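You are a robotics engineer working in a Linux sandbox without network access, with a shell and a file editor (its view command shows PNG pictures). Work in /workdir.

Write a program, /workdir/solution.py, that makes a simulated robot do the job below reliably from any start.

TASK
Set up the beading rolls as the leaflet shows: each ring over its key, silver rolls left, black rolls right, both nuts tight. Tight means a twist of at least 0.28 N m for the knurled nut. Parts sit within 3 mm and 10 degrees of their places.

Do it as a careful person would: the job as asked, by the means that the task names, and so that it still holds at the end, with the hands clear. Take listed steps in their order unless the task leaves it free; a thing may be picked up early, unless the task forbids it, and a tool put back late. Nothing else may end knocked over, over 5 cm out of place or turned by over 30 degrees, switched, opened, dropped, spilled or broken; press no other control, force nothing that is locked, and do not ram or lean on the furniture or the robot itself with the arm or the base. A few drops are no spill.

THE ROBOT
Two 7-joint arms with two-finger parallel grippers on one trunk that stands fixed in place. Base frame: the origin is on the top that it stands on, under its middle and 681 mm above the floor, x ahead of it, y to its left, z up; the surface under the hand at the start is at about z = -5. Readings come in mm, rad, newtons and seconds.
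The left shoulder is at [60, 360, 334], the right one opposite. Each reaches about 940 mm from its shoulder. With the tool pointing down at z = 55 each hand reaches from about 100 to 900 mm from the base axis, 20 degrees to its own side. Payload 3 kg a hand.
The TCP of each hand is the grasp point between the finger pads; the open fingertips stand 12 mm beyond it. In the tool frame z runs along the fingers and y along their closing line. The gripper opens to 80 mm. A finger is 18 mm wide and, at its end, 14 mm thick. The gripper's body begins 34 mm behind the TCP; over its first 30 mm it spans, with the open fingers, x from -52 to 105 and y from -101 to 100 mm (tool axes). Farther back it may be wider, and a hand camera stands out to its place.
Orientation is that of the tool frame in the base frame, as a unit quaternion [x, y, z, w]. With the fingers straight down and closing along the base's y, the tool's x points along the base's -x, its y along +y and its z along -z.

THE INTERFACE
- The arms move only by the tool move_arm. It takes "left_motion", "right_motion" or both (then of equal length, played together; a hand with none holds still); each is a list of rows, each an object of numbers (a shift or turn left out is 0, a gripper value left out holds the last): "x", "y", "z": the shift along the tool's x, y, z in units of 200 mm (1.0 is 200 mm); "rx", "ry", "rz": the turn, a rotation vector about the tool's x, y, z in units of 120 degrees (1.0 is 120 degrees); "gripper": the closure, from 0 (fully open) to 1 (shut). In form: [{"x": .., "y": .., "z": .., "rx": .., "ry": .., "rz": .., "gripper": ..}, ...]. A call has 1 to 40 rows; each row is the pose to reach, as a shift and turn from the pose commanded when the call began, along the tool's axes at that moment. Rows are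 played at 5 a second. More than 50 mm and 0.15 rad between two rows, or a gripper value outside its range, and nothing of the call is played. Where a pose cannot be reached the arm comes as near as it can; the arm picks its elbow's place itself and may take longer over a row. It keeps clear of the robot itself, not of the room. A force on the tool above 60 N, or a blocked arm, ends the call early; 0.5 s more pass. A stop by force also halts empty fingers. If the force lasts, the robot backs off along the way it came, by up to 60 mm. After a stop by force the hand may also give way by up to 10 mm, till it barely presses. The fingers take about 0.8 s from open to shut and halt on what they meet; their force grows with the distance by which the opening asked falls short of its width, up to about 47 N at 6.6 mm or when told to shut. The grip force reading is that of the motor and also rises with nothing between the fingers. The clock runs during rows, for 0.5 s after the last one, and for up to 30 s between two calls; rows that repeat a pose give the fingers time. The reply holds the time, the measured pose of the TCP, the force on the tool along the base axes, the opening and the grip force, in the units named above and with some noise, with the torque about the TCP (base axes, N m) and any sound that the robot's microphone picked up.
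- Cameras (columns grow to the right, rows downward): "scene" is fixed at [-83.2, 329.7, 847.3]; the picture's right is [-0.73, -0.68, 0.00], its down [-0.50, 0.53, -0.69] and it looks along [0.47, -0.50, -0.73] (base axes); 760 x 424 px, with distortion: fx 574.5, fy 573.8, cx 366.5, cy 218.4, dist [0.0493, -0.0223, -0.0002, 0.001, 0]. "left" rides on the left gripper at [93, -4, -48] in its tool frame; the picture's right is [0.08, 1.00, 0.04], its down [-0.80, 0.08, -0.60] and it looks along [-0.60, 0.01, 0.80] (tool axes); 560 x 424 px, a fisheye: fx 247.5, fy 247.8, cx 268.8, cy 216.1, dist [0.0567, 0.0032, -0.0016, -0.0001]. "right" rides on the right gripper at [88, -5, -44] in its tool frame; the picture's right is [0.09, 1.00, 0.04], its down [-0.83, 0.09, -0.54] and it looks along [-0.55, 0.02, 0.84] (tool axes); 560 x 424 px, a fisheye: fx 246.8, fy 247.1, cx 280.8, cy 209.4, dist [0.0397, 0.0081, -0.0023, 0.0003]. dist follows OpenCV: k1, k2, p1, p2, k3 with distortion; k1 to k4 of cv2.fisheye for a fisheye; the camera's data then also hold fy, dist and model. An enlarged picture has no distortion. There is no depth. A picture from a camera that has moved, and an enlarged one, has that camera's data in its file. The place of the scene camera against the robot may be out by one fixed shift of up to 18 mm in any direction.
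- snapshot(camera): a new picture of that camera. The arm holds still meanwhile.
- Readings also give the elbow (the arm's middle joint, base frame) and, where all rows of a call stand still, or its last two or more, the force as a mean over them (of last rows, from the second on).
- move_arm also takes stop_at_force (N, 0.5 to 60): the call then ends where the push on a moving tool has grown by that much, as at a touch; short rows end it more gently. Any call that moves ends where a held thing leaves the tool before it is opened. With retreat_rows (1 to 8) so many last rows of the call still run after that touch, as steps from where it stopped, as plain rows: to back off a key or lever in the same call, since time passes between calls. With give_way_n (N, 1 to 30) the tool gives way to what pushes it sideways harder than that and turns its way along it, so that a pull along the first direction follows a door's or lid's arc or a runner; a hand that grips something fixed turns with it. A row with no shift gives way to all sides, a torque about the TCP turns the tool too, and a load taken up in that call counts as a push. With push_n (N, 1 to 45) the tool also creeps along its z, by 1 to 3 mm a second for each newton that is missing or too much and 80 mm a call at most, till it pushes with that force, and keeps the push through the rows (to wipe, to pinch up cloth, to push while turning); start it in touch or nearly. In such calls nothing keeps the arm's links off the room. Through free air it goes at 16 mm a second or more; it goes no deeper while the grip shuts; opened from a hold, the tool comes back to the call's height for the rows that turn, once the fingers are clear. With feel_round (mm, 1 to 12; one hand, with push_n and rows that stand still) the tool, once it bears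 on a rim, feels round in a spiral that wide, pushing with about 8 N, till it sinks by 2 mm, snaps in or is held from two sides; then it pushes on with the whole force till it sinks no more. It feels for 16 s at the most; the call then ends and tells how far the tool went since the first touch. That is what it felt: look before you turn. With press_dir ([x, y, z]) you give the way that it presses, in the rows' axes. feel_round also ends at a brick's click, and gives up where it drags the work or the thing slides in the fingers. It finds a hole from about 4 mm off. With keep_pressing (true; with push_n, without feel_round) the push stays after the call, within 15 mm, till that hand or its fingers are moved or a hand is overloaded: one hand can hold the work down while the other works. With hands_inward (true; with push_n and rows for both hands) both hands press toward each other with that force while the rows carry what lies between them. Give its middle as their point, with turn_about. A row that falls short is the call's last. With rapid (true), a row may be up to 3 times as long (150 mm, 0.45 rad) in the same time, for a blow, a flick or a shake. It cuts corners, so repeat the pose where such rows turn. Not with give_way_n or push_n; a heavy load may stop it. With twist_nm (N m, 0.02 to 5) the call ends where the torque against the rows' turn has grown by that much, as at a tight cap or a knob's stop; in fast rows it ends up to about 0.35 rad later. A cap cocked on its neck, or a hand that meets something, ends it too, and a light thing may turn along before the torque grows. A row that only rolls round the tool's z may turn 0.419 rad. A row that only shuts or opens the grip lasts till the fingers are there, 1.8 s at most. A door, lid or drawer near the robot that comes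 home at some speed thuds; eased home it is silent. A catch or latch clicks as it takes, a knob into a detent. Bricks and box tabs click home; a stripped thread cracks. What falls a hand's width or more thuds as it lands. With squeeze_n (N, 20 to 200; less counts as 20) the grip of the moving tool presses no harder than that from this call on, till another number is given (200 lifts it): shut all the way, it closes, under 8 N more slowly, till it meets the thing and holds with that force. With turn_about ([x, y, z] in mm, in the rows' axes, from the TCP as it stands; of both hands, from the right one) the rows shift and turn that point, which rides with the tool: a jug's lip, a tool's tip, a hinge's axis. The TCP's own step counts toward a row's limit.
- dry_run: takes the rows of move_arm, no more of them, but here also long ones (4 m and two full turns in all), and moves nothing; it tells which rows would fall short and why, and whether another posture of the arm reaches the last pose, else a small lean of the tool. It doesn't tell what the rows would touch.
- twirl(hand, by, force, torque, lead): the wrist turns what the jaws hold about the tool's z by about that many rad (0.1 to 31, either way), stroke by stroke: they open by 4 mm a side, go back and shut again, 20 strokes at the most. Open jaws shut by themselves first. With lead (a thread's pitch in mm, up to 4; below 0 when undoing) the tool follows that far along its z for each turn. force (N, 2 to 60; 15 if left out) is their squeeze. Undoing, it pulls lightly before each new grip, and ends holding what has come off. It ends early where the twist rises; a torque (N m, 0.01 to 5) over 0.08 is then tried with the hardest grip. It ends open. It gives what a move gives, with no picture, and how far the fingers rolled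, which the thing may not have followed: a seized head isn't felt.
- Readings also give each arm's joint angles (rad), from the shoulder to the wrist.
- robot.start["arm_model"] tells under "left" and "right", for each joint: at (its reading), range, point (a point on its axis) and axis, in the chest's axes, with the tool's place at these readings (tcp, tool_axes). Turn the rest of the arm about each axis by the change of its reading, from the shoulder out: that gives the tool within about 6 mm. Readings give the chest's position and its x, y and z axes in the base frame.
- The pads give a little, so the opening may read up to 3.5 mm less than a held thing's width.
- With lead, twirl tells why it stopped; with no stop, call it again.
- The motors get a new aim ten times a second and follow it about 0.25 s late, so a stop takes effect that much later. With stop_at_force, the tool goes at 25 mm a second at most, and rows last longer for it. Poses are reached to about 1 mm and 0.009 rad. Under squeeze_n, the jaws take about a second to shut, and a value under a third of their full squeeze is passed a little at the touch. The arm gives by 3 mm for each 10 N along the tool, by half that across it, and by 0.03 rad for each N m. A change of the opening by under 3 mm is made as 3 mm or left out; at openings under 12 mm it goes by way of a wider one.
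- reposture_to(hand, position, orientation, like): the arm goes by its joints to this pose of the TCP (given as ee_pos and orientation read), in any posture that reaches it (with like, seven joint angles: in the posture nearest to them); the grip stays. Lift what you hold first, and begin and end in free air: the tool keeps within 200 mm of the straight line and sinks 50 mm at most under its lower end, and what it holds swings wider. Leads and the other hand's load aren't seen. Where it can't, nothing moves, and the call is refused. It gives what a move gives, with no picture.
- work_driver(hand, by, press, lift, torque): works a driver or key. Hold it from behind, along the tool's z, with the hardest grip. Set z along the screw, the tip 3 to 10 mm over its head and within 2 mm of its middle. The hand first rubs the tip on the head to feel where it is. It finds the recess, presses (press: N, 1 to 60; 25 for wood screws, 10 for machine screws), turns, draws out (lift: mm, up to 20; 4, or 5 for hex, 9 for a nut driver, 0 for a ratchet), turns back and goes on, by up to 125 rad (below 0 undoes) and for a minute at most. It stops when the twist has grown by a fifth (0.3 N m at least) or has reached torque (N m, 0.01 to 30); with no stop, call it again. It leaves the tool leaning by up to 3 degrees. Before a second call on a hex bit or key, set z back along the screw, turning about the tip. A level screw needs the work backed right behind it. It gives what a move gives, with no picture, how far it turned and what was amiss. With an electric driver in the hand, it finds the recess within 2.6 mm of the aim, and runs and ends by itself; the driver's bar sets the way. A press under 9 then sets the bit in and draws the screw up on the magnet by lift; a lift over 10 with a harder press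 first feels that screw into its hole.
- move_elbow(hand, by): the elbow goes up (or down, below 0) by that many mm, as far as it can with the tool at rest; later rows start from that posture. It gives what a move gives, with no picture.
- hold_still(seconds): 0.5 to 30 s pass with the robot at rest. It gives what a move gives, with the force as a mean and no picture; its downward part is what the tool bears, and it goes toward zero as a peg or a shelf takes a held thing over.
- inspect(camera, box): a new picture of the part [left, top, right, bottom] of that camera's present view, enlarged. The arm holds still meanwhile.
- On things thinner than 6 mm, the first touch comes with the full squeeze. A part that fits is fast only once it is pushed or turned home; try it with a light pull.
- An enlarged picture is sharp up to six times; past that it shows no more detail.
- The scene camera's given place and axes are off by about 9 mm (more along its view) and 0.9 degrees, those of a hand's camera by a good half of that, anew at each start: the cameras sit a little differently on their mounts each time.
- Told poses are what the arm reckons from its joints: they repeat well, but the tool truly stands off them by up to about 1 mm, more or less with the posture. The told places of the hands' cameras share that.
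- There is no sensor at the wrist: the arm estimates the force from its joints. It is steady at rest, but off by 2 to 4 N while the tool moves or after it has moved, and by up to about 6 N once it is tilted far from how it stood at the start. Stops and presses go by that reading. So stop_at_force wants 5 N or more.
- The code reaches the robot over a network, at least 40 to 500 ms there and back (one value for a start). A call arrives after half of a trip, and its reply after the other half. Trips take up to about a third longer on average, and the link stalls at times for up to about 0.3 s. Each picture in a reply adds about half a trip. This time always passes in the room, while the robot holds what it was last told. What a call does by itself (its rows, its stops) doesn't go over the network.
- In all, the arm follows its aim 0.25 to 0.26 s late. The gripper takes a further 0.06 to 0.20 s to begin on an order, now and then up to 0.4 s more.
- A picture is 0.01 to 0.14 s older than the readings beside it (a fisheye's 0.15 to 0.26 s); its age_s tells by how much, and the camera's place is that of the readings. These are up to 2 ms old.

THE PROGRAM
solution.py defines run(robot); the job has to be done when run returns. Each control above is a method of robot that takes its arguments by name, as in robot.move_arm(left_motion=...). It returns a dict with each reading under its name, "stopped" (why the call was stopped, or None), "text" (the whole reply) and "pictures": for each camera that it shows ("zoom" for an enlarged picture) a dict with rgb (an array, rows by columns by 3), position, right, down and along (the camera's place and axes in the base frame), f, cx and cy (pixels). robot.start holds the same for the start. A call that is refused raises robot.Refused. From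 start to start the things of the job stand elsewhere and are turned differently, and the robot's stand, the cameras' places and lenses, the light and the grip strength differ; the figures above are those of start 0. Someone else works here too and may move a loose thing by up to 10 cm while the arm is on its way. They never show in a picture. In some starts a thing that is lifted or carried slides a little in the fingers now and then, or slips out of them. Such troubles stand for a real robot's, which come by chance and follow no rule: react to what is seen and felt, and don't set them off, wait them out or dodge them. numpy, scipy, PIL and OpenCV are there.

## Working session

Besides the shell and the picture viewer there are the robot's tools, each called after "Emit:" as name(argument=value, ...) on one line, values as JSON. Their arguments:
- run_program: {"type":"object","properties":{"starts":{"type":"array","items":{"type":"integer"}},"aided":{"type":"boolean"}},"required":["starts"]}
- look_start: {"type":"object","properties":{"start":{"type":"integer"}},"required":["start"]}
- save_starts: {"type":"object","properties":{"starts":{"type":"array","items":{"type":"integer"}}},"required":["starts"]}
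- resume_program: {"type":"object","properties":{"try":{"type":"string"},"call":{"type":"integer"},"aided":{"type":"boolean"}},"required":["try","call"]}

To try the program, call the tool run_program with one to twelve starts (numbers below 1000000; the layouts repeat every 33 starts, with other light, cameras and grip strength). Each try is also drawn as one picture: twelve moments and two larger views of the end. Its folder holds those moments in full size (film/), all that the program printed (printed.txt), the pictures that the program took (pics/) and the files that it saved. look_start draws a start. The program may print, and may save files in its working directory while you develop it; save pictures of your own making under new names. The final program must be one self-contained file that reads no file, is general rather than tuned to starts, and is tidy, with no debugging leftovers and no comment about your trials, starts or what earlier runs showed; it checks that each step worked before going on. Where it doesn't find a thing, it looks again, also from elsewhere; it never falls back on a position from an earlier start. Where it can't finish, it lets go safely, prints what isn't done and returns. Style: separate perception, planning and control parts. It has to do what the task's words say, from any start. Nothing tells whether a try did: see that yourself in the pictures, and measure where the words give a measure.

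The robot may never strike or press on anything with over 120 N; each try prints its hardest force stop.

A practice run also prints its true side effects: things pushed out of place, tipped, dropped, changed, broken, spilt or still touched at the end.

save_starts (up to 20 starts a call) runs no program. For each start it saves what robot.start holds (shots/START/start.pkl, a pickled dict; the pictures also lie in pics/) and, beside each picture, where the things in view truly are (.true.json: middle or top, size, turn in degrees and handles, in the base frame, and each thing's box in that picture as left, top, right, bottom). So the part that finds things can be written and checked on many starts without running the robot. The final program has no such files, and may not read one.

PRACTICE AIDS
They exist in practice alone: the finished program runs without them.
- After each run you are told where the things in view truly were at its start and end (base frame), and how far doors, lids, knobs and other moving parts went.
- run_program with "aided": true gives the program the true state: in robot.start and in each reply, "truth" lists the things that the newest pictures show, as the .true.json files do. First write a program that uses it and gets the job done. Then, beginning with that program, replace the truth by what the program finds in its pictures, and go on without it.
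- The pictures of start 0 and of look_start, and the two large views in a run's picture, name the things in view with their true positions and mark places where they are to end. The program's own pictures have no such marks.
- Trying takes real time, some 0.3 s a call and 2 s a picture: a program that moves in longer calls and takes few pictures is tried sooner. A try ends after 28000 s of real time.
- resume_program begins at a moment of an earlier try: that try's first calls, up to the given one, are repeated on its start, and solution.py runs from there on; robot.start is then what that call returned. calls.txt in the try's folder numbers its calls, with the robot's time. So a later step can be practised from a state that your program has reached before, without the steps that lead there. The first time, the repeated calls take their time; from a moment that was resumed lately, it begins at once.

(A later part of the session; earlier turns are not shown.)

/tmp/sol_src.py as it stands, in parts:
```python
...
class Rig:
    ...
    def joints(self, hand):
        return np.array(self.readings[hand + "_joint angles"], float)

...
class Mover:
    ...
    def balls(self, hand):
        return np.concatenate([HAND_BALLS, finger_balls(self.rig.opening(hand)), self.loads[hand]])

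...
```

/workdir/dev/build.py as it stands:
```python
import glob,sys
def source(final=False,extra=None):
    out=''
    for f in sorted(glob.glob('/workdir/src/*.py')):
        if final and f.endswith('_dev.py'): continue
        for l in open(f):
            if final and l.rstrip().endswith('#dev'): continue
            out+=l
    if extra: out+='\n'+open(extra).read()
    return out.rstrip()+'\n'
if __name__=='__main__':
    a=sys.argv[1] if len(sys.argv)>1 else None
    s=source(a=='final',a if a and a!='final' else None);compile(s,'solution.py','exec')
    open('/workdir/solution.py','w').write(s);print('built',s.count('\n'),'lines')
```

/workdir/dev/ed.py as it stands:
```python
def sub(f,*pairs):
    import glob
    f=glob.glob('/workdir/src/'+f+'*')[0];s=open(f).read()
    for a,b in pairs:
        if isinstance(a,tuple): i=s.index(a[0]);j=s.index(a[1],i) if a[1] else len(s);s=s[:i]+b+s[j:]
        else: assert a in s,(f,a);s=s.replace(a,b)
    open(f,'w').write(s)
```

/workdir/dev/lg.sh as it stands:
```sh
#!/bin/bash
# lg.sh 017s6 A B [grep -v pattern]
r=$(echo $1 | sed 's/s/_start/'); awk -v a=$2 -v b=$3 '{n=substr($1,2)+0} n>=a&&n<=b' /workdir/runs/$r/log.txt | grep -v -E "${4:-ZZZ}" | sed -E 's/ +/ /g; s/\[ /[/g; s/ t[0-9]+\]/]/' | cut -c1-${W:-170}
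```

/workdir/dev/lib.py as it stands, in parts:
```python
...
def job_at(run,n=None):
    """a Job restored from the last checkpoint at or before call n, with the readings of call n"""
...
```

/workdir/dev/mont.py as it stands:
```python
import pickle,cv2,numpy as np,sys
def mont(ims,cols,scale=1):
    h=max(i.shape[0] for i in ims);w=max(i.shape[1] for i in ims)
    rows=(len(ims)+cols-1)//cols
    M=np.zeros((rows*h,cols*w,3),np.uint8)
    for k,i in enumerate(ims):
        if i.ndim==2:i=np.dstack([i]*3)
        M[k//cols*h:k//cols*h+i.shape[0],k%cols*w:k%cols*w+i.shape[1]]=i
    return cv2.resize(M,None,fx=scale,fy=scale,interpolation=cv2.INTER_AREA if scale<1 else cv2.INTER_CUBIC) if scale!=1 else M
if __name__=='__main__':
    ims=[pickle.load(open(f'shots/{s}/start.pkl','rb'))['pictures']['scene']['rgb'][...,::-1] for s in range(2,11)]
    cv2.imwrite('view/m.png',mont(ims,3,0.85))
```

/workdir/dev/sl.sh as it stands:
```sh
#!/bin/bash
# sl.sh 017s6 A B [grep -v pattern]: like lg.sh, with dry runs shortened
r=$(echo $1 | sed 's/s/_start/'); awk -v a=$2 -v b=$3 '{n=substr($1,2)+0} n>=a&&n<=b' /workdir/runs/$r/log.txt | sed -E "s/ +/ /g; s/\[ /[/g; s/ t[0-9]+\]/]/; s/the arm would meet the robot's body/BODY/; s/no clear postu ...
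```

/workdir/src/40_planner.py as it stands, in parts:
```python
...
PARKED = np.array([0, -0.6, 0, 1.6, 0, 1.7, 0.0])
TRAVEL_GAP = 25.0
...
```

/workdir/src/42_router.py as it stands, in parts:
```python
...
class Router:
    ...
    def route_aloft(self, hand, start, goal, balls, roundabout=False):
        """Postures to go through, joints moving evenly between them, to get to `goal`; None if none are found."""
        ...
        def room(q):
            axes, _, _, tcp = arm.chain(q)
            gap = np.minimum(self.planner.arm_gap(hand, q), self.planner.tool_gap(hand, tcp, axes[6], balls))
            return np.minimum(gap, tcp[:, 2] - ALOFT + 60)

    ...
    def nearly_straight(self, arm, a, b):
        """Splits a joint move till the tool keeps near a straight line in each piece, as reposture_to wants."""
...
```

```bash
cd /workdir && cat src/56_nuts.py src/40_planner.py
```

```text
class NutDriver:
    """Turns a nut that a hand holds on its thread: by rolling the wrist, or by swinging a leaning hand round it."""

    TIGHT, FIRM = 0.36, 0.6  # N m

    def __init__(self, rig, planner, hold, seat, pitch):
        self.rig, self.planner, self.pitch = rig, planner, pitch
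        self.hand, self.grip, self.kind = hold.hand, hold.grip, hold.kind
        top = (rig.pose(self.hand) @ self.grip.inverse()).p
        self.centre = np.r_[top[:2], seat.pose.p[2]]
        self.level = top[2] - seat.pose.p[2]
        self.turn_left = 2 * np.pi * (self.level / pitch + 3)
        self.leans = np.pi - hold.grip.tilt > 3 * DEG

    def tighten(self):
        """Runs the nut down and then turns it as firmly as the pads allow; tells whether it got tight."""
        tight = False
        if not self.leans:
            tight = "torque asked" in self.twirl(1, self.TIGHT)
            self.level = 0.0
        tight = tight or self.swing_down()
        return self.stroke(0.7, self.FIRM, 0.02) or tight

    def undo(self):
        """Ends with the nut off its thread and in the fingers."""
        if not self.leans:
            self.twirl(-1, 2 * self.FIRM)
        if self.leans or self.rig.opening(self.hand) > 2 * self.kind.radius + 2:
            self.rig.set_opening(self.hand, release_opening(self.kind))
            raise Hopeless("the nut neither goes home nor comes off")

    def twirl(self, sense, torque):
        """Twirls till the robot stops or the pads creep off the nut, and tells why the robot stopped."""
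        rig, hand = self.rig, self.hand
        for _ in range(6):
            before = rig.pose(hand).p[2]
            reply = rig.call("twirl", hand=hand, by=31 * sense, lead=self.pitch * sense, torque=torque)
            rig.aim[hand] = rig.pose(hand)
            log('twirl', rig.pose(hand).p - self.centre - self.grip.p[2] * UP, rig.force(hand), rig.opening(hand)) #dev
            if reply["stopped"] or sense * (rig.pose(hand).p[2] - before) > 1.5:
                return reply["stopped"] or ""
        return ""

    def swing(self, by, level, **options):
        """Swings the hand round the shaft to where it holds a nut at this level; tells why it stopped, or None."""
        nut = self.rig.aim[self.hand] @ self.grip.inverse()
        heights = np.linspace(nut.p[2], self.centre[2] + level, 5)
        arc = [Pose((*self.centre[:2], heights[k]), rot_z(nut.yaw + by * k / 4)) @ self.grip for k in range(1, 5)]
        return self.rig.move(self.hand, *arc, **options)

    def stroke(self, reach, twist, pace):
        """Grips the nut anew and turns it, pressing lightly; tells whether the twist soon rose by that much."""
        rig, hand = self.rig, self.hand
        rig.set_opening(hand, release_opening(self.kind) + 3)
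        ahead, back = self.planner.swivel_range(hand, self.centre)
        self.swing(np.clip(reach + ahead, 0, back), self.level, turn=0.14)
        if rig.set_opening(hand, 0) < 2 * self.kind.radius - 6:
            rig.set_opening(hand, release_opening(self.kind))
            raise Slipped("the nut has left its thread")
        before, ahead = rig.pose(hand), max(self.planner.swivel_range(hand, self.centre)[0], -reach)
        stopped = self.swing(ahead, self.level + ahead * self.pitch / (2 * np.pi) - 1, turn=pace, twist_nm=twist)
        turned = before.gap(rig.pose(hand))[1]
        self.level = max(self.level + rig.pose(hand).p[2] - before.p[2], 0)
        self.turn_left -= max(turned, 0.4)
        log('stroke', ahead, twist, bool(stopped), turned, self.level, rig.force(hand), rig.torque(hand)) #dev
        return bool(stopped) and turned < 0.7

    def swing_down(self):
        """Turns the nut stroke by stroke; tells whether it came to resist a quick stroke and then a slow one."""
        while self.turn_left > 0:
            if self.stroke(2.4, self.TIGHT, 0.1) and self.stroke(0.7, self.TIGHT, 0.02):
                return True
        return False
# ======================================================================================
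# Planning: room for the arms, and their postures
# ======================================================================================

HAND_BALLS = np.array(
    [(x, y, -46, 14) for x in (-8, 8) for y in np.linspace(-90, 90, 11)]
    + [(0, y, -78, 27) for y in np.linspace(-78, 78, 7)]
    + [(0, y, -118, 26) for y in (-78, -50, 50, 78)]
    + [(-41, y, z, 18) for y in (-10, 10) for z in (-55, -70)]
    + [(92, -2, -66, 27), (62, 0, -80, 11), (44, 0, -86, 11)]
    + [(0, 0, z, 48) for z in (-128, -160, -192, -222)], float)

ARM_BALLS = [
    (0, "shoulder", [(0, 70, 0, 62), (0, -70, 0, 62), (0, -35, -80, 62)]),
    (2, "shoulder", [(0, 0, 115, 72), (0, 0, 195, 62), (40, 30, 260, 62)]),
    (3, "elbow", [(0, 55, 0, 58), (0, -55, 0, 58), (-60, -20, 65, 62), (-82, 0, 140, 60)]),
    (4, "wrist", [(0, 10, -190, 58), (0, 65, -130, 45), (0, 90, -65, 42), (0, 80, 0, 55)]),
    (5, "wrist", [(0, 0, 0, 55), (-45, 0, 0, 50)])]
NEAR_SHOULDER, NEAR_WRIST = slice(0, 4), slice(-4, None)

KEPT_CLEAR = 101.0  # the robot keeps its hands this far from the axis of each pedestal
PARKED = np.array([0, -0.6, 0, 1.6, 0, 1.7, 0.0])
TRAVEL_GAP = 25.0
LEAST_SLACK = 0.03


def finger_balls(opening):
    half = opening / 2
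    return np.array([(x, s * (half + out), z, r) for s in (-1, 1) for x in (-3.5, 3.5)
                     for out, z, r in ((7, 5, 7.5), (7, -5, 7.5), (16, -17, 8), (20, -28, 8))], float)


def place_balls(balls, p, R):
    """The middles of balls, given in a frame, for a batch of poses of that frame."""
    return p[..., None, :] + balls[:, :3] @ np.swapaxes(R, -1, -2)


def distance_to_pedestal(shoulder, points, column_margin):
    return np.min([solid.distance(points) - margin
                   for solid, margin in zip(pedestal_solids(shoulder), (column_margin, 8, 24))], 0)


class Planner:
    """Chooses postures that keep an arm off the room, the other arm and itself."""

    def __init__(self, arms, room, joints_of):
        self.arms = arms
        self.room = room
        self.joints_of = joints_of
        self.resting = {hand: self.body_balls(hand, joints_of(hand)) for hand in HANDS}
        self.barred = {hand: [] for hand in HANDS}

    def arm_balls(self, hand, q):
        arm = self.arms[hand]
        axes, elbow, wrist, tcp = arm.chain(q)
        origins = {"shoulder": np.broadcast_to(arm.shoulder, elbow.shape), "elbow": elbow, "wrist": wrist}
        links = [(np.array(balls) * [1, arm.sense[0], 1, 1], origins[at], axes[i]) for i, at, balls in ARM_BALLS]
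        middles = np.concatenate([place_balls(*link) for link in links], -2)
        return middles, np.concatenate([link[0][:, 3] for link in links]), tcp, axes[6]

    def body_balls(self, hand, q):
        """A few large balls that hold the whole arm with its hand."""
        hand_balls = np.array([(0, 60, -65, 65), (0, -60, -65, 65), (0, 0, -25, 55), (85, 0, -66, 38),
                               (0, 0, -140, 60), (0, 0, -215, 55)], float)
        middles, radii, tcp, axes = self.arm_balls(hand, q)
        return np.concatenate([middles, place_balls(hand_balls, tcp, axes)], -2), np.r_[radii, hand_balls[:, 3]]

    def note_resting(self, hand):
        """Notes the posture in which an arm waits while the other one works."""
        self.resting[hand] = self.body_balls(hand, self.joints_of(hand))

    def distance_to_robot(self, hand, points):
        """The distance to the mast and to the other arm with its pedestal, less the margin that the robot keeps."""
        other = other_hand(hand)
        middles, radii = self.resting[other]
        square = (points ** 2).sum(-1)[..., None] - 2 * points @ middles.T + (middles ** 2).sum(-1)
        gaps = [(np.sqrt(np.maximum(square, 0)) - radii).min(-1) - 10]
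        gaps += [distance_to_pedestal(self.arms[other].shoulder, points, 30)]
        return np.minimum.reduce(gaps + [solid.distance(points) for solid in MAST_SOLIDS])

    def distance(self, hand, points, ignore=()):
        gap = np.minimum(self.room.distance(points, ignore), self.distance_to_robot(hand, points))
        return np.minimum(gap, distance_to_pedestal(self.arms[hand].shoulder, points, 8))

    def pedestal_gap(self, p, R, balls):
        """How far balls that ride with the tool stay out of what the robot keeps clear, less so for the camera."""
        middles = place_balls(balls, p, R)[..., None, :2] - [arm.shoulder[:2] for arm in self.arms.values()]
        radii = balls[:, 3] - 7 * (balls[:, 0] > 80) + 6 * (balls[:, 2] > -10)
        return (np.linalg.norm(middles, axis=-1).min(-1) - radii).min(-1) - KEPT_CLEAR

    def tool_gap(self, hand, p, R, balls, ignore=()):
        """The room round balls that ride with the tool, for a batch of tool poses."""
        return (self.distance(hand, place_balls(balls, p, R), ignore) - balls[:, 3]).min(-1)

    def arm_gap(self, hand, q):
        """The room round the links of an arm, and between its hand and its shoulder."""
        middles, radii, tcp, axes = self.arm_balls(hand, q.reshape(-1, 7))
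        outer = np.minimum(self.room.distance(middles[:, 4:]), self.distance_to_robot(hand, middles[:, 4:]))
        wrist = self.distance(hand, middles[:, NEAR_WRIST]) - radii[NEAR_WRIST]
        far = np.concatenate([middles[:, NEAR_WRIST], place_balls(HAND_BALLS[22:], tcp, axes)], 1)
        far_radii = np.r_[radii[NEAR_WRIST], HAND_BALLS[22:, 3]]
        own = np.linalg.norm(far[:, :, None] - middles[:, None, NEAR_SHOULDER], axis=-1)
        own = (own - far_radii[:, None] - radii[NEAR_SHOULDER]).min((1, 2))
        return np.minimum.reduce([(outer - radii[4:]).min(-1), wrist.min(-1), own + 10]).reshape(q.shape[:-1])

    def course(self, hand, q, then):
        """The postures that follow from q through the poses `then`, and the greatest strain on the way."""
        arm, stages, sound = self.arms[hand], [q], True
        for p, R in then:
            stages.append(arm.follow(stages[-1], p, R))
            sound &= (np.linalg.norm(arm.chain(stages[-1])[3] - p, axis=-1) < 1) & (np.abs(stages[-1] - stages[-2]).max(-1) < 0.6)
        stages = np.array(stages)
        return stages, np.where(sound & (arm.slack(stages).min(0) > LEAST_SLACK), arm.strain(stages).max(0), np.inf)

    def crowding(self, hand, stages):
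        gap = self.arm_gap(hand, stages).min(0)
        return np.where(gap > 8, 4 * np.exp(-np.maximum(gap, 0) / 20), np.inf)

    def posture_cost(self, hand, q, then=()):
        """How awkward postures are, with those in the poses `then` that follow; infinite if they won't do."""
        stages, strain = self.course(hand, q, then)
        return strain + self.crowding(hand, stages)

    def best_postures(self, hand, p, R, then=()):
        """For each pose the best posture from which the straight moves `then` can follow, and its cost."""
        best, cost = np.zeros((len(p), 7)), np.full(len(p), np.inf)
        q, index = self.arms[hand].postures(p, R, samples=int(np.clip(4000 / len(p), 48, 360)))
        if not len(q):
            return best, cost
        stages, strain = self.course(hand, q, [(next_p[index], next_R[index]) for next_p, next_R in then])
        for barred in self.barred[hand]:
            strain[np.abs(q - barred).max(-1) < 0.5] = np.inf
        for _ in range(12):
            order = np.flatnonzero(strain < cost[index] - 0.3)
            if not len(order):
                break
            order = order[np.argsort(strain[order])]
            poses, first = np.unique(index[order], return_index=True)
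            tried = np.full((len(p), 7), np.inf)
            tried[poses] = q[order[first]]
            each = strain[order[first]] + self.crowding(hand, stages[:, order[first]])
            better = each < cost[poses]
            best[poses[better]], cost[poses[better]] = tried[poses[better]], each[better]
            strain[np.abs(q - tried[index]).max(-1) < 0.25] = np.inf
        return best, cost

    def swivel_range(self, hand, centre):
        """How far an arm can swing its tool, either way from where it is, round an upright axis through a point."""
        arm, limits = self.arms[hand], []
        tool = Pose(centre).inverse() @ arm.pose(self.joints_of(hand))
        for step in (-0.05, 0.05):
            q, turn = self.joints_of(hand), 0.0
            while abs(turn) < 2.4:
                pose = Pose(centre, rot_z(turn + step)) @ tool
                q, before = arm.follow(q, pose.p, pose.R), q
                if (arm.slack(q) < min(0.12, arm.slack(before)) or np.abs(q - before).max() > 0.15
                        or self.arm_gap(hand, q) < 6 or self.tool_gap(hand, pose.p, pose.R, HAND_BALLS) < 6):
                    break
                turn += step
            limits.append(turn)
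        return limits

    def look_postures(self, hand, mount, eyes, target, balls, yaws=None):
        """Postures, best first with their costs, that put the camera at one of `eyes`, facing `target`."""
        yaws = np.arange(-180, 180, 20) * DEG if yaws is None else yaws
        sight = mount.R @ [0, -np.sin(SIGHT_RISE), np.cos(SIGHT_RISE)]
        upright = tool_axes(np.asarray(yaws), np.arctan2(-sight[0], sight[2]))
        p, R = [], []
        for eye in eyes:
            swing = Rotation.align_vectors([unit(np.subtract(target, eye))], [-UP])[0].as_matrix()
            R.append(swing @ upright)
            p.append(eye - R[-1] @ mount.p)
        p, R = np.concatenate(p), np.concatenate(R)
        preference = np.repeat(np.arange(len(eyes)), len(yaws)) * 0.05
        roomy = self.tool_gap(hand, p, R, balls) > TRAVEL_GAP
        if not roomy.any():
            return []
        q, cost = self.best_postures(hand, p[roomy], R[roomy])
        cost += preference[roomy] + 0.25 * np.abs(q - self.joints_of(hand)).max(-1)
        return [(cost[i], q[i]) for i in np.argsort(cost) if np.isfinite(cost[i])]
```

```bash
cd /workdir && W=230 dev/lg.sh 035s61 472 504 "BLOCKED|approach|TROUBLE|\] fit " | head -50; echo; W=200 dev/sl.sh 035s61 505 700 | tail -12
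```

```text
[472] SEATED right knurled nut [0.02 0.08 -0.37] q 0.61
[472] === SEAT rim guide cpu 74.32
[474] way right 8 [[275, -34, 190], [281, -41, 256], [293, -56, 382], [304, -70, 440]] off 0.01 [0.31 -0.65 0.44 2.34 0.26 1.4 -0.21]
[475] hop right 1 0.01 [0. -0.6 0. 1.6 0. 1.7 0. ]
[476] hop left 1 0.01 [0.32 -0.85 0.31 2.48 0.17 1.52 -1.01]
[477] hop left 1 0.01 [0.69 -1.11 0.04 2.63 -0.02 1.67 -1.38]
[478] hop left 1 0.0 [0. -0.6 0. 1.6 0. 1.7 0. ]
[482] hop left 4 0.06 [-1.88 1.29 -2.53 2.48 0.37 2.03 -0.66]
[484] way left 25 [[-91, 219, 440], [-170, 152, 431], [-280, 112, 433], [14, 146, 91]] off 0.01 [-2.33 1.06 -1.49 2.99 1.18 1.11 -0.35]
[487] measure rim guide [-0.33 0.25 -1.1 ] dz -1.1 dyaw -0.18 q 0.78
[489] grasp 1.44
[492] held [-2.3 -1.85 3.19] [-13.63 -0.38 -2.92] q 0.62
[494] way left 20 [[14, 146, 90], [-57, 157, 293], [52, 154, 330], [134, 156, 440]] off 0.01 [-2.44 1.2 -2.75 2.61 0.16 1.69 -0.5 ]
[497] way left 42 [[132, 156, 440], [177, 160, 454], [399, -306, 454], [393, -315, 96]] off 0.14 [-2.63 -1. -2.44 1.52 -0.58 0.59 -2.65]
[499] held [1.14 0.25 -0.68] [-14.58 0.09 -3.16] q 0.69
[500] set down [0.81 0.83 -0.28] 0.0 0.0 19.91
[504] way left 12 [[392, -314, 95], [392, -314, 258], [392, -313, 436], [392, -313, 440]] off 0.01 [-2.69 -0.66 -2.2 1.19 -0.36 1.23 -2.71]

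[522] BLOCKED <run_path>.Blocked: the left arm cannot change its posture
[522] TROUBLE Blocked('no arm gets there')
[522] approach right [346.43 -288.19 19.01] cost 1.96 [0.54 0.34 -0.41 2.44 0.35 1.32 0. ]
[522] BLOCKED <run_path>.Blocked: the left arm cannot change its posture
[522] TROUBLE Blocked('no arm gets there')
[522] approach right [346.43 -288.19 19.01] cost 2.18 [-0.5 0.37 0.58 2.46 0.05 1.25 0.28]
[522] BLOCKED <run_path>.Blocked: the left arm cannot change its posture
[522] TROUBLE Blocked('no arm gets there')
[522] approach right [346.43 -288.19 19.01] cost 3.55 [1.06 0.51 -0.9 2.42 0.55 1.43 -0.19]
[522] BLOCKED <run_path>.Blocked: the left arm cannot change its posture
[522] TROUBLE Blocked('no arm gets there')
[522] real 1246.73 cpu 277.95
```

```bash
cd /workdir && cat src/42_router.py; sed -n 1,40p src/30_room.py
```

```text
# ======================================================================================
# Planning: ways through the room
# ======================================================================================

ALOFT = 430.0  # with the tool this high an arm is over all things and may change its posture freely


def pose_numbers(pose):
    """A tool pose as place, lean from the vertical and yaw, so that it can be turned either way round."""
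    back = -pose.R[:, 2]
    lean = unit(np.cross(UP, back)) * np.arccos(np.clip(back[2], -1, 1))
    return np.r_[pose.p, lean[:2], Pose(R=from_rotvec(-lean) @ pose.R @ rot_y(np.pi)).yaw]


def poses_of(numbers):
    return numbers[..., :3], from_rotvec(numbers[..., 3:] * [1, 1, 0]) @ tool_axes(numbers[..., 5])


def leg_lengths(corners):
    """The lengths between corners, a turn counting as 250 mm for each rad."""
    legs = np.diff(corners, axis=-2)
    return np.maximum(np.linalg.norm(legs[..., :3], axis=-1), 250 * np.linalg.norm(legs[..., 3:], axis=-1))


@dataclass
class Way:
    """Straight tool moves through four corners (pose numbers), and the posture in which they end."""
    corners: np.ndarray
    posture: np.ndarray

    def poses(self, step):
        counts = np.ceil(leg_lengths(self.corners) / step - 0.02).astype(int)
        legs = [np.linspace(a, b, count + 1)[1:] for a, b, count in zip(self.corners, self.corners[1:], counts)]
        return [Pose(*poses_of(numbers)) for numbers in [*np.concatenate(legs)[:-1], self.corners[-1]]]


class Router:
    """Finds ways of straight tool moves near the bench, and joint routes between postures aloft."""

    def __init__(self, planner):
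        self.planner = planner
        self.random = np.random.default_rng(0)

    def best_way(self, hand, q, corners, balls, then=(), limit=np.inf, gap=TRAVEL_GAP):
        """The best of several ways from q that is free and ends in a posture that costs less than `limit`."""
        planner, arm = self.planner, self.planner.arms[hand]
        legs = [np.linspace(corners[:, i], corners[:, i + 1], count, False, axis=1) for i, count in enumerate((9, 22, 9))]
        numbers = np.concatenate(legs + [corners[:, 3:]], 1)
        p, R = poses_of(numbers)
        postures = arm.trace(np.tile(q, (len(p), 1)), p, R)
        sound = ((arm.slack(postures).min(1) > min(LEAST_SLACK, arm.slack(q)) - 0.02)
                 & (np.abs(np.diff(postures, axis=1)).max((1, 2)) < 0.4)
                 & (np.linalg.norm(arm.chain(postures)[3] - p, axis=-1)[:, 1:].max(1) < 2))
        ending = planner.posture_cost(hand, postures[:, -1], [(pose.p, pose.R) for pose in then])
        cost = ending + 0.3 * arm.strain(postures).max(1) + (leg_lengths(corners).sum(1) + p[..., 2].mean(1)) / 400
        gone = np.pad(np.cumsum(leg_lengths(numbers), 1), ((0, 0), (1, 0)))
        for i in sorted(np.flatnonzero(sound & (ending < limit)), key=cost.__getitem__):
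            leeway = 0.25 * np.maximum(np.array([gone[i], gone[i, -1] - gone[i]]) - 40, 0) - 2

            def enough(room):
                return (room >= np.minimum((room[[0, -1], None] + leeway).min(0), gap)).all()

            if (enough(planner.tool_gap(hand, p[i], R[i], balls)) and enough(planner.arm_gap(hand, postures[i]))
                    and self.is_foreseeable(arm, numbers[i], postures[i])):
                return Way(corners[i], postures[i, -1])
        return None

    def is_foreseeable(self, arm, numbers, postures):
        """Whether the elbow takes the same course in finer steps from slightly different postures."""
        finer = np.concatenate([*np.linspace(numbers[:-1], numbers[1:], 3, False, axis=1), numbers[-1:]])
        starts = postures[0] + self.random.normal(0, 0.006, (4, 7))
        again = arm.trace(starts, *poses_of(finer[None]))[:, ::3]
        return np.linalg.norm(arm.chain(again)[1] - arm.chain(postures)[1], axis=-1).max() < 20

    def scattered(self, starts, ends, spread):
        """Ways from starts to ends with two corners at random between them."""
        count = len(starts)
        shares = self.random.uniform(0, 1, (count, 2, 3)) ** 3 * 0.7
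        shares = np.repeat(np.abs(shares - [[0], [1]]), (3, 2, 1), axis=2)
        inner = starts[:, None] + shares * (ends - starts)[:, None]
        inner += self.random.normal(0, spread, inner.shape) * self.random.uniform(0, 1, (count, 2, 1)) * [1, 1, 0, 0.002, 0.002, 0.004]
        lowest = np.maximum(starts[:, 2], ends[:, 2])[:, None]
        level = lowest + self.random.uniform(0, 1, (count, 1)) ** 2 * np.maximum(ALOFT + 50 - lowest, 0)
        inner[..., 2] += (level - inner[..., 2]) * np.minimum(self.random.uniform(0, 1.6, (count, 2)), 1)
        return np.concatenate([starts[:, None], inner, ends[:, None]], 1)

    def ways_to(self, hand, q, start, goal, balls, then=(), limit=np.inf):
        """Ways from the posture q, with the tool at `start`, to a tool pose; the plainest first."""
        a, b = pose_numbers(start), pose_numbers(goal)
        turn = wrap(b[5] - a[5])
        ends = np.array([np.r_[b[:5], a[5] + t] for t in (turn, turn, turn - np.copysign(2 * np.pi, turn))] * 25)
        for spread, gap in ((0, TRAVEL_GAP), (80, TRAVEL_GAP), (150, TRAVEL_GAP), (100, 15), (180, 15)):
            corners = self.scattered(np.tile(a, (len(ends), 1)), ends, spread)
            corners[0] = a, a, ends[0], ends[0]
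            way = self.best_way(hand, q, corners, balls, then, limit, gap)
            if way:
                yield way

    def ways_up(self, hand, q, start, balls):
        """Ways from the posture q, with the tool at `start`, to any pose aloft; the plainest first."""
        starts = np.tile(pose_numbers(start), (75, 1))
        middle = np.r_[self.planner.arms[hand].shoulder[:2] * [1, 0.6] + [360, 0], ALOFT, 0, 0, 0]
        for spread, gap in ((0, TRAVEL_GAP), (80, TRAVEL_GAP), (150, TRAVEL_GAP), (100, 15), (180, 15), (60, 6), (150, 6)):
            ends = starts + (middle - starts) * self.random.uniform(0, 1, (len(starts), 1)) * [1, 1, 0, 1, 1, 0]
            ends += self.random.normal(0, spread, ends.shape) * [0.5, 0.5, 0, 0, 0, 0.005]
            ends[:, 2] = ALOFT + 10
            way = self.best_way(hand, q, self.scattered(starts, ends, spread), balls, gap=gap)
            if way and self.planner.tool_gap(hand, *poses_of(way.corners[-1]), balls) > TRAVEL_GAP:
                yield way

    def step_clear(self, hand, q, start, balls):
        """A tool pose near `start` that is higher or leaves the arm more room."""
        arm = self.planner.arms[hand]
        p, R = poses_of(pose_numbers(start.raised(15)) + self.random.uniform(-1, 1, (200, 6)) * [25, 25, 15, 0.06, 0.06, 0.1])
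        q = arm.follow(np.tile(q, (len(p), 1)), p, R)
        room = np.minimum(self.planner.tool_gap(hand, p, R, balls), self.planner.arm_gap(hand, q))
        best = np.argmax(np.minimum(room, 60) + 0.2 * p[:, 2] + 200 * np.minimum(arm.slack(q), 0.15))
        return Pose(p[best], R[best])

    def route_aloft(self, hand, start, goal, balls, roundabout=False):
        """Postures to go through, joints moving evenly between them, to get to `goal`; None if none are found."""
        arm = self.planner.arms[hand]

        def room(q):
            axes, _, _, tcp = arm.chain(q)
            gap = np.minimum(self.planner.arm_gap(hand, q), self.planner.tool_gap(hand, tcp, axes[6], balls))
            return np.minimum(gap, tcp[:, 2] - ALOFT + 60)

        wanted = min(room(np.array([start, goal])).min(), TRAVEL_GAP) - 2
        for attempt in range(int(roundabout), 120):
            blend = self.random.dirichlet([1, 1, 1], 7).T * [start, goal, PARKED]
            via = np.clip(blend.sum(0) + self.random.normal(0, attempt / 200, 7), arm.low + 0.1, arm.high - 0.1)
            stops = [start, via, goal] if attempt else [start, goal]
            if all(room(np.linspace(a, b, 50)).min() >= wanted for a, b in zip(stops, stops[1:])):
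                return [q for a, b in zip(stops, stops[1:]) for q in self.nearly_straight(arm, a, b)]
        return None

    def nearly_straight(self, arm, a, b):
        """Splits a joint move till the tool keeps near a straight line in each piece, as reposture_to wants."""
        tcp = arm.chain(np.linspace(a, b, 21))[3]
        stray = np.linalg.norm(tcp[:, None] - segment(tcp[0], tcp[-1], 21), axis=-1).min(1).max()
        if stray < 150 and tcp[:, 2].min() > min(tcp[0, 2], tcp[-1, 2]) - 30:
            return [b]
        return self.nearly_straight(arm, a, (a + b) / 2) + self.nearly_straight(arm, (a + b) / 2, b)


# ======================================================================================
# Perception: what stands in the way
# ======================================================================================

class Room:
    """The bench, its walls and the things on it.

    The base and the parts are solids. Other things are not told apart: all space up to their
    greatest height counts as taken until a camera has seen the mat through it.
    """

    CELL = 8.0
    LOW, HIGH = np.array([-72.0, -1104.0, 0.0]), np.array([960.0, 720.0, 320.0])

    def __init__(self, shoulders):
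        steps = [np.arange(low, high, self.CELL, dtype=np.float32) for low, high in zip(self.LOW, self.HIGH)]
        self.cells = np.stack(np.meshgrid(*steps, indexing="ij"), -1)
        self.unseen = np.ones(self.cells.shape[:3], bool)
        self.sights = {}
        self.mounts = [mount_solid(shoulder) for shoulder in shoulders]
        self.robot = MAST_SOLIDS + [solid for shoulder in shoulders for solid in pedestal_solids(shoulder)]
        self.robot += [replace(mount, radius=20, top=12) for mount in self.mounts]
        self.fixed, self.mounted, self.loose, self.mistaken = [], [], [], []
        self.bench_z = 0.0
        self.walls = [(np.array([1.0, 0, 0]), 560.0), (np.array([0, -1.0, 0]), 500.0)]
        self.excused_below = np.zeros(self.cells.shape[:2])
        self.excused_below[self.cells[:, :, 0, 0] < 20] = np.inf
        for solid in self.mounts + MAST_SOLIDS:
            self.excuse(solid, 60, np.inf)
        self.update()

    def excuse(self, solid, margin, headroom):
        """Notes that what hides the mat round a solid is that solid itself."""
        near = solid.distance_in_plan(self.cells[:, :, 0]) < margin
        self.excused_below[near] = np.maximum(self.excused_below[near], solid.top + headroom)

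    def add_fixture(self, fixture):
        self.bench_z = fixture.bench_z
        self.fixed = fixture.solids()
```

```bash
cd /workdir && sed -n 60,110p dev/lib.py; cat dev/res.sh exp/one.py src/95_dev.py; ls runs/035_start61 | head -30
```

```text
    """rig, views, scout, grip planner as they were after the survey (parts from the log)"""
    import re
    run=rundir(run);rig,V=load(run);L=open(run+'/log.txt').read();n=int(re.search(r'\[(\d+) t\d+\] survey done',L)[1]);S=[v for k,v in V.items() if k<=n];pal=Palette(S[:8])
    p,R,s,k,C=pickle.load(open(run+'/cal.pkl','rb'))
    for h in C: rig.cameras[h].correction=Pose(*C[h]);rig.cameras[h].doubt=1.5
    F=Fixture(Pose(p,R),s,k);room=Room([a.shoulder for a in rig.arms.values()]);pl=Planner(rig.arms,room,rig.joints);sc=Scout(Mover(rig,pl),room);sc.fixture=F;sc.palette=pal;room.add_fixture(F)
    K={k.name:k.sized(F) for k in KINDS};sc.K=K;sc.S=S
    for m in re.finditer(r'\[%d t\d+\] stock ([a-z ]+) \[(.*?)\] (\S+) .*True'%n,L): room.loose.append(Part(K[m[1]],Pose([float(x) for x in m[2].split()],rot_z(float(m[3])*DEG))))
    sc.map_room(S)
    return rig,V,sc,GripPlanner(pl)
def calls(run,a,b):
    for n,name,kw,r in records(rundir(run),False):
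        if a<=n<=b:
            h=kw.get('hand') or kw.get('camera') or ('left' if 'left_motion' in kw else 'right')
            print(n,name[:7],h,np.array(kw['like']) if 'like' in kw else '',np.round(kw['position']) if 'like' in kw else '','->',np.array(r.get(h+'_joint angles',[])),np.round(r.get(h+'_ee_pos',[])),r.get('refused') or (r.get('stopped') or '')[:90])
def job_at(run,n=None):
    """a Job restored from the last checkpoint at or before call n, with the readings of call n"""
    import gzip,re
    run=rundir(run);N=sorted(int(re.search(r'state(\d+)',f)[1]) for f in glob.glob(run+'/state*.gz'));n=n or N[-1]
    for k,name,kw,r in records(run,False):
        if k==0: R=_R();R.start=r;job=Job(R)
        elif k<=n and name not in('inspect','dry_run'): job.rig.readings.update(r)
    restore(job,pickle.load(gzip.open(run+f'/state{max(x for x in N if x<=n)}.gz')))
    for h in HANDS: job.rig.aim[h]=job.rig.pose(h);job.mover.planner.resting[h]=job.mover.planner.body_balls(h,PARKED)
    return job
def resumed_views(run,base,ns):
    """job (from the base run's last checkpoint) and views of a resumed or whole run"""
    import re
    job=job_at(base,min(int(re.search(r'state(\d+)',f)[1]) for f in glob.glob(rundir(base)+'/state*.gz')));rig=job.rig;V={}
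    for n,name,kw,r in records(rundir(run),ns):
        if name=='inspect':
            if n in ns: V[n]=v=View(r['pictures']['zoom'],rig.cameras[kw['camera']],rig.opening(kw['camera']));v.truth=r.get('truth')
        elif name!='dry_run': rig.readings.update({k:v for k,v in r.items() if k!='pictures'})
    return job,V
#!/bin/bash
# res.sh RUN CALL [extra.py]: builds a solution.py that goes on from a checkpoint
cat > /tmp/res.py <<X
def _prep(self):
    restore(self,_pk.load(_gz.open('/workdir/runs/$1/state$2.gz')))
Job.prepare=_prep
_run2=run
def run(robot):
    first=_pk.load(open('/workdir/runs/$1/rec.pkl','rb'))[3]
    for p in first['pictures'].values(): p['rgb']=cv2.imdecode(p['rgb'],1)
    now=robot.hold_still(seconds=.5)
    for k,v in list(first.items()):
        if k not in robot.start or k=='pictures': robot.start[k]=v
    robot.start.update({k:v for k,v in now.items() if k!='pictures'})
    _run2(robot)
X
[ -n "$3" ] && cat $3 >> /tmp/res.py
cd /workdir; python3 dev/build.py /tmp/res.py
def _assemble(self):
    seat = self.open_seats[0]
    self.persist(self.fill, seat)
Job.assemble=_assemble
import gzip as _gz, pickle as _pk, time as _time, traceback as _tb
np.set_printoptions(precision=2, suppress=True, linewidth=200)
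_LOG = None
_REC = None
def log(*a):
    global _LOG
    if _REC is None:
        if globals().get('VERBOSE'): print(*a)
        return
    if _LOG is None: _LOG = open('log.txt', 'w')
    print(f'[{_REC.n} t{_REC.t:.0f}]', *[round(float(x), 2) if isinstance(x, (float, np.floating)) else x for x in a], file=_LOG, flush=True)
class Recorder:
    def __init__(s, robot):
        global _REC
        s._r = robot; s.start = robot.start; s.Refused = robot.Refused; s.n = 0; s.t = 0; s.truth = robot.start.get('truth')
        s.f = open('rec.pkl', 'wb'); s.dump('start', {}, robot.start); _REC = s
    def dump(s, name, kw, r):
        r = dict(r); r['pictures'] = {c: {k: (v if k != 'rgb' else cv2.imencode('.png', v)[1]) for k, v in p.items()} for c, p in r.get('pictures', {}).items()}
        _pk.dump((s.n, name, kw, r), s.f); s.f.flush()
    def __getattr__(s, name):
        def f(**kw):
            s.n += 1
            try: r = getattr(s._r, name)(**kw)
            except s.Refused as e:
                log('REFUSED', name, e); s.dump(name, kw, {'refused': str(e)}); raise
            s.t = r.get('t', s.t); s.truth = r.get('truth', s.truth); s.dump(name, kw, r)
            extra = {k: v for k, v in r.items() if not k.startswith(('left_', 'right_', 'chest', 'head', 'left joints', 'right joints')) and k not in ('t', 'text', 'pictures', 'truth', 'stops so far') and not k.startswith(('stopped ', 'hardest press')) and v}
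            if extra.get('stopped'): extra['stopped'] = extra['stopped'].split('; the commanded')[0]
            if extra and name != 'inspect': log('   ', name, extra)
            return r
        return f
def after_survey(job, views):
    F = job.scout.fixture; log('survey done', len(views), F.pose.p, F.scale, F.stretch, 'cpu', _time.process_time())
    _pk.dump((F.pose.p, F.pose.R, F.scale, F.stretch, {h: (c.correction.p, c.correction.R) for h, c in job.rig.cameras.items()}), open('cal.pkl', 'wb'))
def checkpoint(job):
    log('=== SEAT', job.open_seats[0].name, 'cpu', _time.process_time())
    if _REC is None: return
    F = job.scout.fixture; r = job.room; P = lambda L: [(p.kind.name, p.pose.p, p.pose.R, p.measured) for p in L]
    _pk.dump(dict(F=(F.pose.p, F.pose.R, F.scale, F.stretch), cams={h: (c.correction.p, c.correction.R, c.told_mount.p, c.told_mount.R, vars(c.lens)) for h, c in job.rig.cameras.items()}, arms={h: vars(a) for h, a in job.rig.arms.items()},
        pal=vars(job.scout.palette), unseen=np.packbits(r.unseen), sights={k: ((a * 250).astype(np.uint8), b) for k, (a, b) in r.sights.items()}, exc=r.excused_below, walls=r.walls, loose=P(r.loose), mounted=P(r.mounted), left=len(job.open_seats)), _gz.open(f'state{_REC.n}.gz', 'wb', 4))
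def restore(job, S):
    F = job.scout.fixture = Fixture(Pose(*S['F'][:2]), *S['F'][2:]); r = job.room; K = {k.name: k.sized(F) for k in KINDS}; P = lambda L: [Part(K[n], Pose(p, R), 1, m) for n, p, R, m in L]
    for h, c in job.rig.cameras.items(): c.correction = Pose(*S['cams'][h][:2]); c.told_mount = Pose(*S['cams'][h][2:4]); c.doubt = 1.5
    job.scout.palette = Palette.__new__(Palette); vars(job.scout.palette).update(S['pal']); r.add_fixture(F)
    r.unseen = np.unpackbits(S['unseen'])[:r.unseen.size].reshape(r.unseen.shape) > 0; r.sights = {k: (a.astype(np.float32) / 250, b) for k, (a, b) in S['sights'].items()}; r.excused_below = S['exc']; r.walls = S['walls']; r.loose = P(S['loose']); r.mounted = P(S['mounted']); r.update()
    for h in HANDS: job.mover.planner.resting[h] = job.mover.planner.body_balls(h, PARKED)
    job.fitter = Fitter(job.mover, job.grips, F); job.open_seats = leaflet_seats(F)[-S['left']:]
if 'run' in globals():
    _run = run
    def run(robot):
        t = _time.time(); _run(Recorder(robot)); log('real', _time.time() - t, 'cpu', _time.process_time())
cal.pkl
calls.txt
film
film.png
log.txt
pics
printed.txt
rec.pkl
solution.py
state121.gz
state140.gz
state202.gz
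state221.gz
state243.gz
state284.gz
state303.gz
state331.gz
state353.gz
state382.gz
state418.gz
state447.gz
state472.gz
state94.gz
```

```bash
cd /workdir && sed -n 75,180p src/10_geometry.py; cat src/12_solid.py
```

```text
    def yaw(self):
        return np.arctan2(self.R[1, 0], self.R[0, 0])

    @property
    def tilt(self):
        return np.arccos(np.clip(self.R[2, 2], -1, 1))


def circle(radius, z, angles):
    return np.stack([radius * np.cos(angles), radius * np.sin(angles), np.full(len(angles), float(z))], -1)


def segment(a, b, count, trim=0.0):
    return np.array(a, float) + np.linspace(trim, 1 - trim, count)[:, None] * np.subtract(b, a)


class Arm:
    """Kinematics of one arm. Its joints turn about z, y, z, y, z, y, z; postures may come in batches."""

    UPPER = np.array([82.5, 0.0, 316.0])
    FORE = np.array([-82.5, 0.0, 384.0])
    WRIST = np.array([-88.0, 0.0, 207.0])
    LEAST_BEND = 0.65

    def __init__(self, model, chest):
        self.shoulder = np.array(model["point"][0]) + [0, 0, chest[2]]
        side = np.sign(model["axis"][0][2])
        self.sense = np.array([side, 1, side, 1, side, 1, side])
        self.low, self.high = np.array(model["range"]).T
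        self.low[3] = max(self.low[3], self.LEAST_BEND)

    def chain(self, q):
        """The axes of the seven links, and the places of the elbow, the wrist and the TCP."""
        q = np.asarray(q, float) * self.sense
        axes = [rot_z(q[..., 0])]
        for i in range(1, 7):
            axes.append(axes[-1] @ (rot_y if i % 2 else rot_z)(q[..., i]))
        elbow = self.shoulder + axes[2] @ self.UPPER
        wrist = elbow + axes[3] @ self.FORE
        return axes, elbow, wrist, wrist + axes[5] @ self.WRIST

    def pose(self, q):
        axes, _, _, tcp = self.chain(q)
        return Pose(tcp, axes[6])

    def slack(self, q):
        """How far the joint that is nearest to an end of its range is from it."""
        return np.minimum(q - self.low, self.high - q).min(-1)

    def postures(self, p, R, samples=72):
        """Postures that reach the poses (p, R), each with the index of the pose that it reaches."""
        last = np.linspace(self.low[6], self.high[6], samples) * self.sense[6]
        hand = R[:, None] @ rot_z(-last)
        span = p[:, None] - hand @ self.WRIST - self.shoulder
        upper, fore = np.linalg.norm(self.UPPER), np.linalg.norm(self.FORE)
        cos_bend = ((span ** 2).sum(-1) - upper ** 2 - fore ** 2) / (2 * upper * fore)
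        straight = np.arctan2(self.UPPER[0], self.UPPER[2]) - np.arctan2(self.FORE[0], self.FORE[2])
        bend = straight + np.arccos(np.clip(cos_bend, -1, 1))
        in_fore = rot_y(-bend) @ self.UPPER + self.FORE
        in_hand = np.einsum("nkij,nki->nkj", hand, span)
        sin_roll = -in_hand[..., 1] / in_fore[..., 0]
        index, k = np.nonzero((np.abs(cos_bend) < 0.985) & (np.abs(sin_roll) < 1))
        hand, bend, in_fore, in_hand = hand[index, k], bend[index, k], in_fore[index, k], in_hand[index, k]
        first_roll = np.arcsin(sin_roll[index, k])
        found = []
        for roll in (first_roll, wrap(np.pi - first_roll)):
            flex = np.arctan2(in_fore[:, 0] * np.cos(roll), in_fore[:, 2]) - np.arctan2(in_hand[:, 0], in_hand[:, 2])
            flex = wrap(flex - 1.3) + 1.3
            m = hand @ rot_y(-flex) @ rot_z(-roll) @ rot_y(-bend)
            for s in (1, -1):
                found.append(np.stack([np.arctan2(s * m[:, 1, 2], s * m[:, 0, 2]),
                                       s * np.arccos(np.clip(m[:, 2, 2], -1, 1)),
                                       np.arctan2(s * m[:, 2, 1], -s * m[:, 2, 0]),
                                       bend, roll, flex, last[k]], -1) * self.sense)
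        q, index = np.concatenate(found), np.tile(index, 4)
        inside = self.slack(q) > 0.03
        return q[inside], index[inside]

    def follow(self, q, p, R, rounds=3):
        """The postures in which short straight moves from q to the poses (p, R) end."""
        for _ in range(rounds):
            axes, elbow, wrist, tcp = self.chain(q)
            pivots = [self.shoulder] * 3 + [elbow, wrist, wrist, tcp]
            spin = np.stack([axes[i][..., 1 if i % 2 else 2] for i in range(7)], -2)
            lever = np.stack([tcp - pivot for pivot in pivots], -2) / 1000
            rates = np.concatenate([np.cross(spin, lever), spin], -1)
            error = np.concatenate([(p - tcp) / 1000, to_rotvec(R @ np.swapaxes(axes[6], -1, -2))], -1)
            normal = np.swapaxes(rates, -1, -2) @ rates + 1e-5 * np.eye(6)
            q = q + self.sense * (rates @ np.linalg.solve(normal, error[..., None]))[..., 0]
        return q

    def trace(self, q, p, R):
        """The postures through which each of q goes along its row of the poses (p, R), the first being where it is."""
        postures = [q]
        for i in range(1, p.shape[1]):
            postures.append(self.follow(postures[-1], p[:, i], R[:, i], rounds=2))
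        return np.stack(postures, 1)

    def strain(self, q):
        """A cost that is low for a plain elbow-up posture with all joints well inside their ranges."""
        room = np.maximum(np.minimum(q - self.low, self.high - q), 0)
        twist = 0.35 * q[..., 2] ** 2 + 0.25 * q[..., 4] ** 2 + 0.1 * q[..., 0] ** 2
        flipped_wrist = 20 * np.maximum(np.abs(q[..., 4]) - 1.6, 0) * (q[..., 5] < 0.3)
        return twist + flipped_wrist + 3 * np.exp(-room / 0.12).sum(-1)


@dataclass
class Solid:
    """An upright prism from the bench up to `top`: a rectangle of half sides `half`, grown by `radius`."""
    centre: tuple
    top: float
    radius: float = 0.0
    half: tuple = (0.0, 0.0)
    yaw: float = 0.0

    @property
    def reach(self):
        return np.hypot(*self.half) + self.radius

    def distance_in_plan(self, points):
        flat = np.abs((points[..., :2] - self.centre[:2]) @ rot_z(self.yaw)[:2, :2]) - self.half
        outside = np.maximum(flat, 0)
        return np.hypot(outside[..., 0], outside[..., 1]) + np.minimum(flat.max(-1), 0) - self.radius

    def distance(self, points):
        across, above = self.distance_in_plan(points), points[..., 2] - self.top
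        return np.hypot(np.maximum(across, 0), np.maximum(above, 0)) + np.minimum(np.maximum(across, above), 0)


def pedestal_solids(shoulder):
    x, y, z = shoulder
    return [Solid((x, y), z, 60), Solid((x - 43, y), 60, 40, (75, 50)), Solid((x - 30, y), 140, 55, (38, 12))]


def mount_solid(shoulder):
    return Solid((shoulder[0] - 23, shoulder[1]), 0, 0, (108, 105))


MAST_SOLIDS = [Solid((0, 0), 70, 52), Solid((0, 0), 150, 42, (28, 0)), Solid((-25, 0), 900, 30, (25, 8))]
```

```bash
cd /workdir && cat > /tmp/e.py <<'X'
exec(open('/workdir/dev/ed.py').read())
sub('42',(('''        wanted = min(room(np.array([start, goal])).min(), TRAVEL_GAP) - 2''','''        return None

    def nearly'''),'''        wanted = min(room(np.array([start, goal])).min(), TRAVEL_GAP) - 2
        for vias in itertools.islice(self.detours(start, goal), int(roundabout), None):
            stops = [start, *(np.clip(via, arm.low + 0.1, arm.high - 0.1) for via in vias), goal]
            if all(room(np.linspace(a, b, 50)).min() >= wanted for a, b in zip(stops, stops[1:])):
                return [q for a, b in zip(stops, stops[1:]) for q in self.nearly_straight(arm, a, b)]
        return None

    def detours(self, start, goal):
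        """Postures to go by: none, then one ever farther off the way, then two with the arm stretched upward."""
        yield []
        for spread in np.linspace(0, 0.6, 120):
            yield [self.random.dirichlet([1, 1, 1], 7).T.__mul__([start, goal, PARKED]).sum(0) + self.random.normal(0, spread, 7)]
        for spread in np.linspace(0.1, 0.4, 120):
            upward = [0, 0, 0, self.random.uniform(0.7, 1.5), 0, self.random.uniform(1.5, 2.8), 0]
            yield np.array([start, goal]) * [1, 0, 1, 0, 1, 0, 1] + upward + self.random.normal(0, spread, (2, 7))

    def nearly'''))
sub('42',('''            yield [self.random.dirichlet([1, 1, 1], 7).T.__mul__([start, goal, PARKED]).sum(0) + self.random.normal(0, spread, 7)]''','''            blend = self.random.dirichlet([1, 1, 1], 7).T * [start, goal, PARKED]
            yield [blend.sum(0) + self.random.normal(0, spread, 7)]'''))
X
cat dev/ed.py; python3 /tmp/e.py; sed -n 120,150p src/42_router.py
cat > /tmp/t.py <<'X'
exec(open('/workdir/dev/lib.py').read())
import time
job=job_at('035_start61',504);m=job.mover
q=job.rig.joints('left');print(q)
for i in range(4):
    t=time.time();r=m.router.route_aloft('left',q,PARKED,m.balls('left'));print(time.time()-t,r and np.array(r))
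X
python3 /tmp/t.py
```

```text
def sub(f,*pairs):
    import glob
    f=glob.glob('/workdir/src/'+f+'*')[0];s=open(f).read()
    for a,b in pairs:
        if isinstance(a,tuple): i=s.index(a[0]);j=s.index(a[1],i) if a[1] else len(s);s=s[:i]+b+s[j:]
        else: assert a in s,(f,a);s=s.replace(a,b)
    open(f,'w').write(s)

    def route_aloft(self, hand, start, goal, balls, roundabout=False):
        """Postures to go through, joints moving evenly between them, to get to `goal`; None if none are found."""
        arm = self.planner.arms[hand]

        def room(q):
            axes, _, _, tcp = arm.chain(q)
            gap = np.minimum(self.planner.arm_gap(hand, q), self.planner.tool_gap(hand, tcp, axes[6], balls))
            return np.minimum(gap, tcp[:, 2] - ALOFT + 60)

        wanted = min(room(np.array([start, goal])).min(), TRAVEL_GAP) - 2
        for vias in itertools.islice(self.detours(start, goal), int(roundabout), None):
            stops = [start, *(np.clip(via, arm.low + 0.1, arm.high - 0.1) for via in vias), goal]
            if all(room(np.linspace(a, b, 50)).min() >= wanted for a, b in zip(stops, stops[1:])):
                return [q for a, b in zip(stops, stops[1:]) for q in self.nearly_straight(arm, a, b)]
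        return None

    def detours(self, start, goal):
        """Postures to go by: none, then one ever farther off the way, then two with the arm stretched upward."""
        yield []
        for spread in np.linspace(0, 0.6, 120):
            blend = self.random.dirichlet([1, 1, 1], 7).T * [start, goal, PARKED]
            yield [blend.sum(0) + self.random.normal(0, spread, 7)]
        for spread in np.linspace(0.1, 0.4, 120):
            upward = [0, 0, 0, self.random.uniform(0.7, 1.5), 0, self.random.uniform(1.5, 2.8), 0]
            yield np.array([start, goal]) * [1, 0, 1, 0, 1, 0, 1] + upward + self.random.normal(0, spread, (2, 7))

    def nearly        return None

    def nearly_straight(self, arm, a, b):
        """Splits a joint move till the tool keeps near a straight line in each piece, as reposture_to wants."""Traceback (most recent call last):
  File "/tmp/t.py", line 1, in <module>
    exec(open('/workdir/dev/lib.py').read())
    ~~~~^^^^^^^^^^^^^^^^^^^^^^^^^^^^^^^^^^^^
  File "<string>", line 6, in <module>
  File "/tmp/sol_src.py", line 1693
    def nearly        return None
                      ^^^^^^
SyntaxError: expected '('
```

```bash
cd /workdir && cat > /tmp/e.py <<'X'
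exec(open('/workdir/dev/ed.py').read())
sub('42',('''    def nearly        return None

''',''))
X
python3 /tmp/e.py; python3 /tmp/t.py
```

```text
[-2.69 -0.66 -2.2   1.19 -0.36  1.23 -2.71]
2.789796829223633 None
2.81714129447937 None
2.7853448390960693 None
2.8327817916870117 None
```

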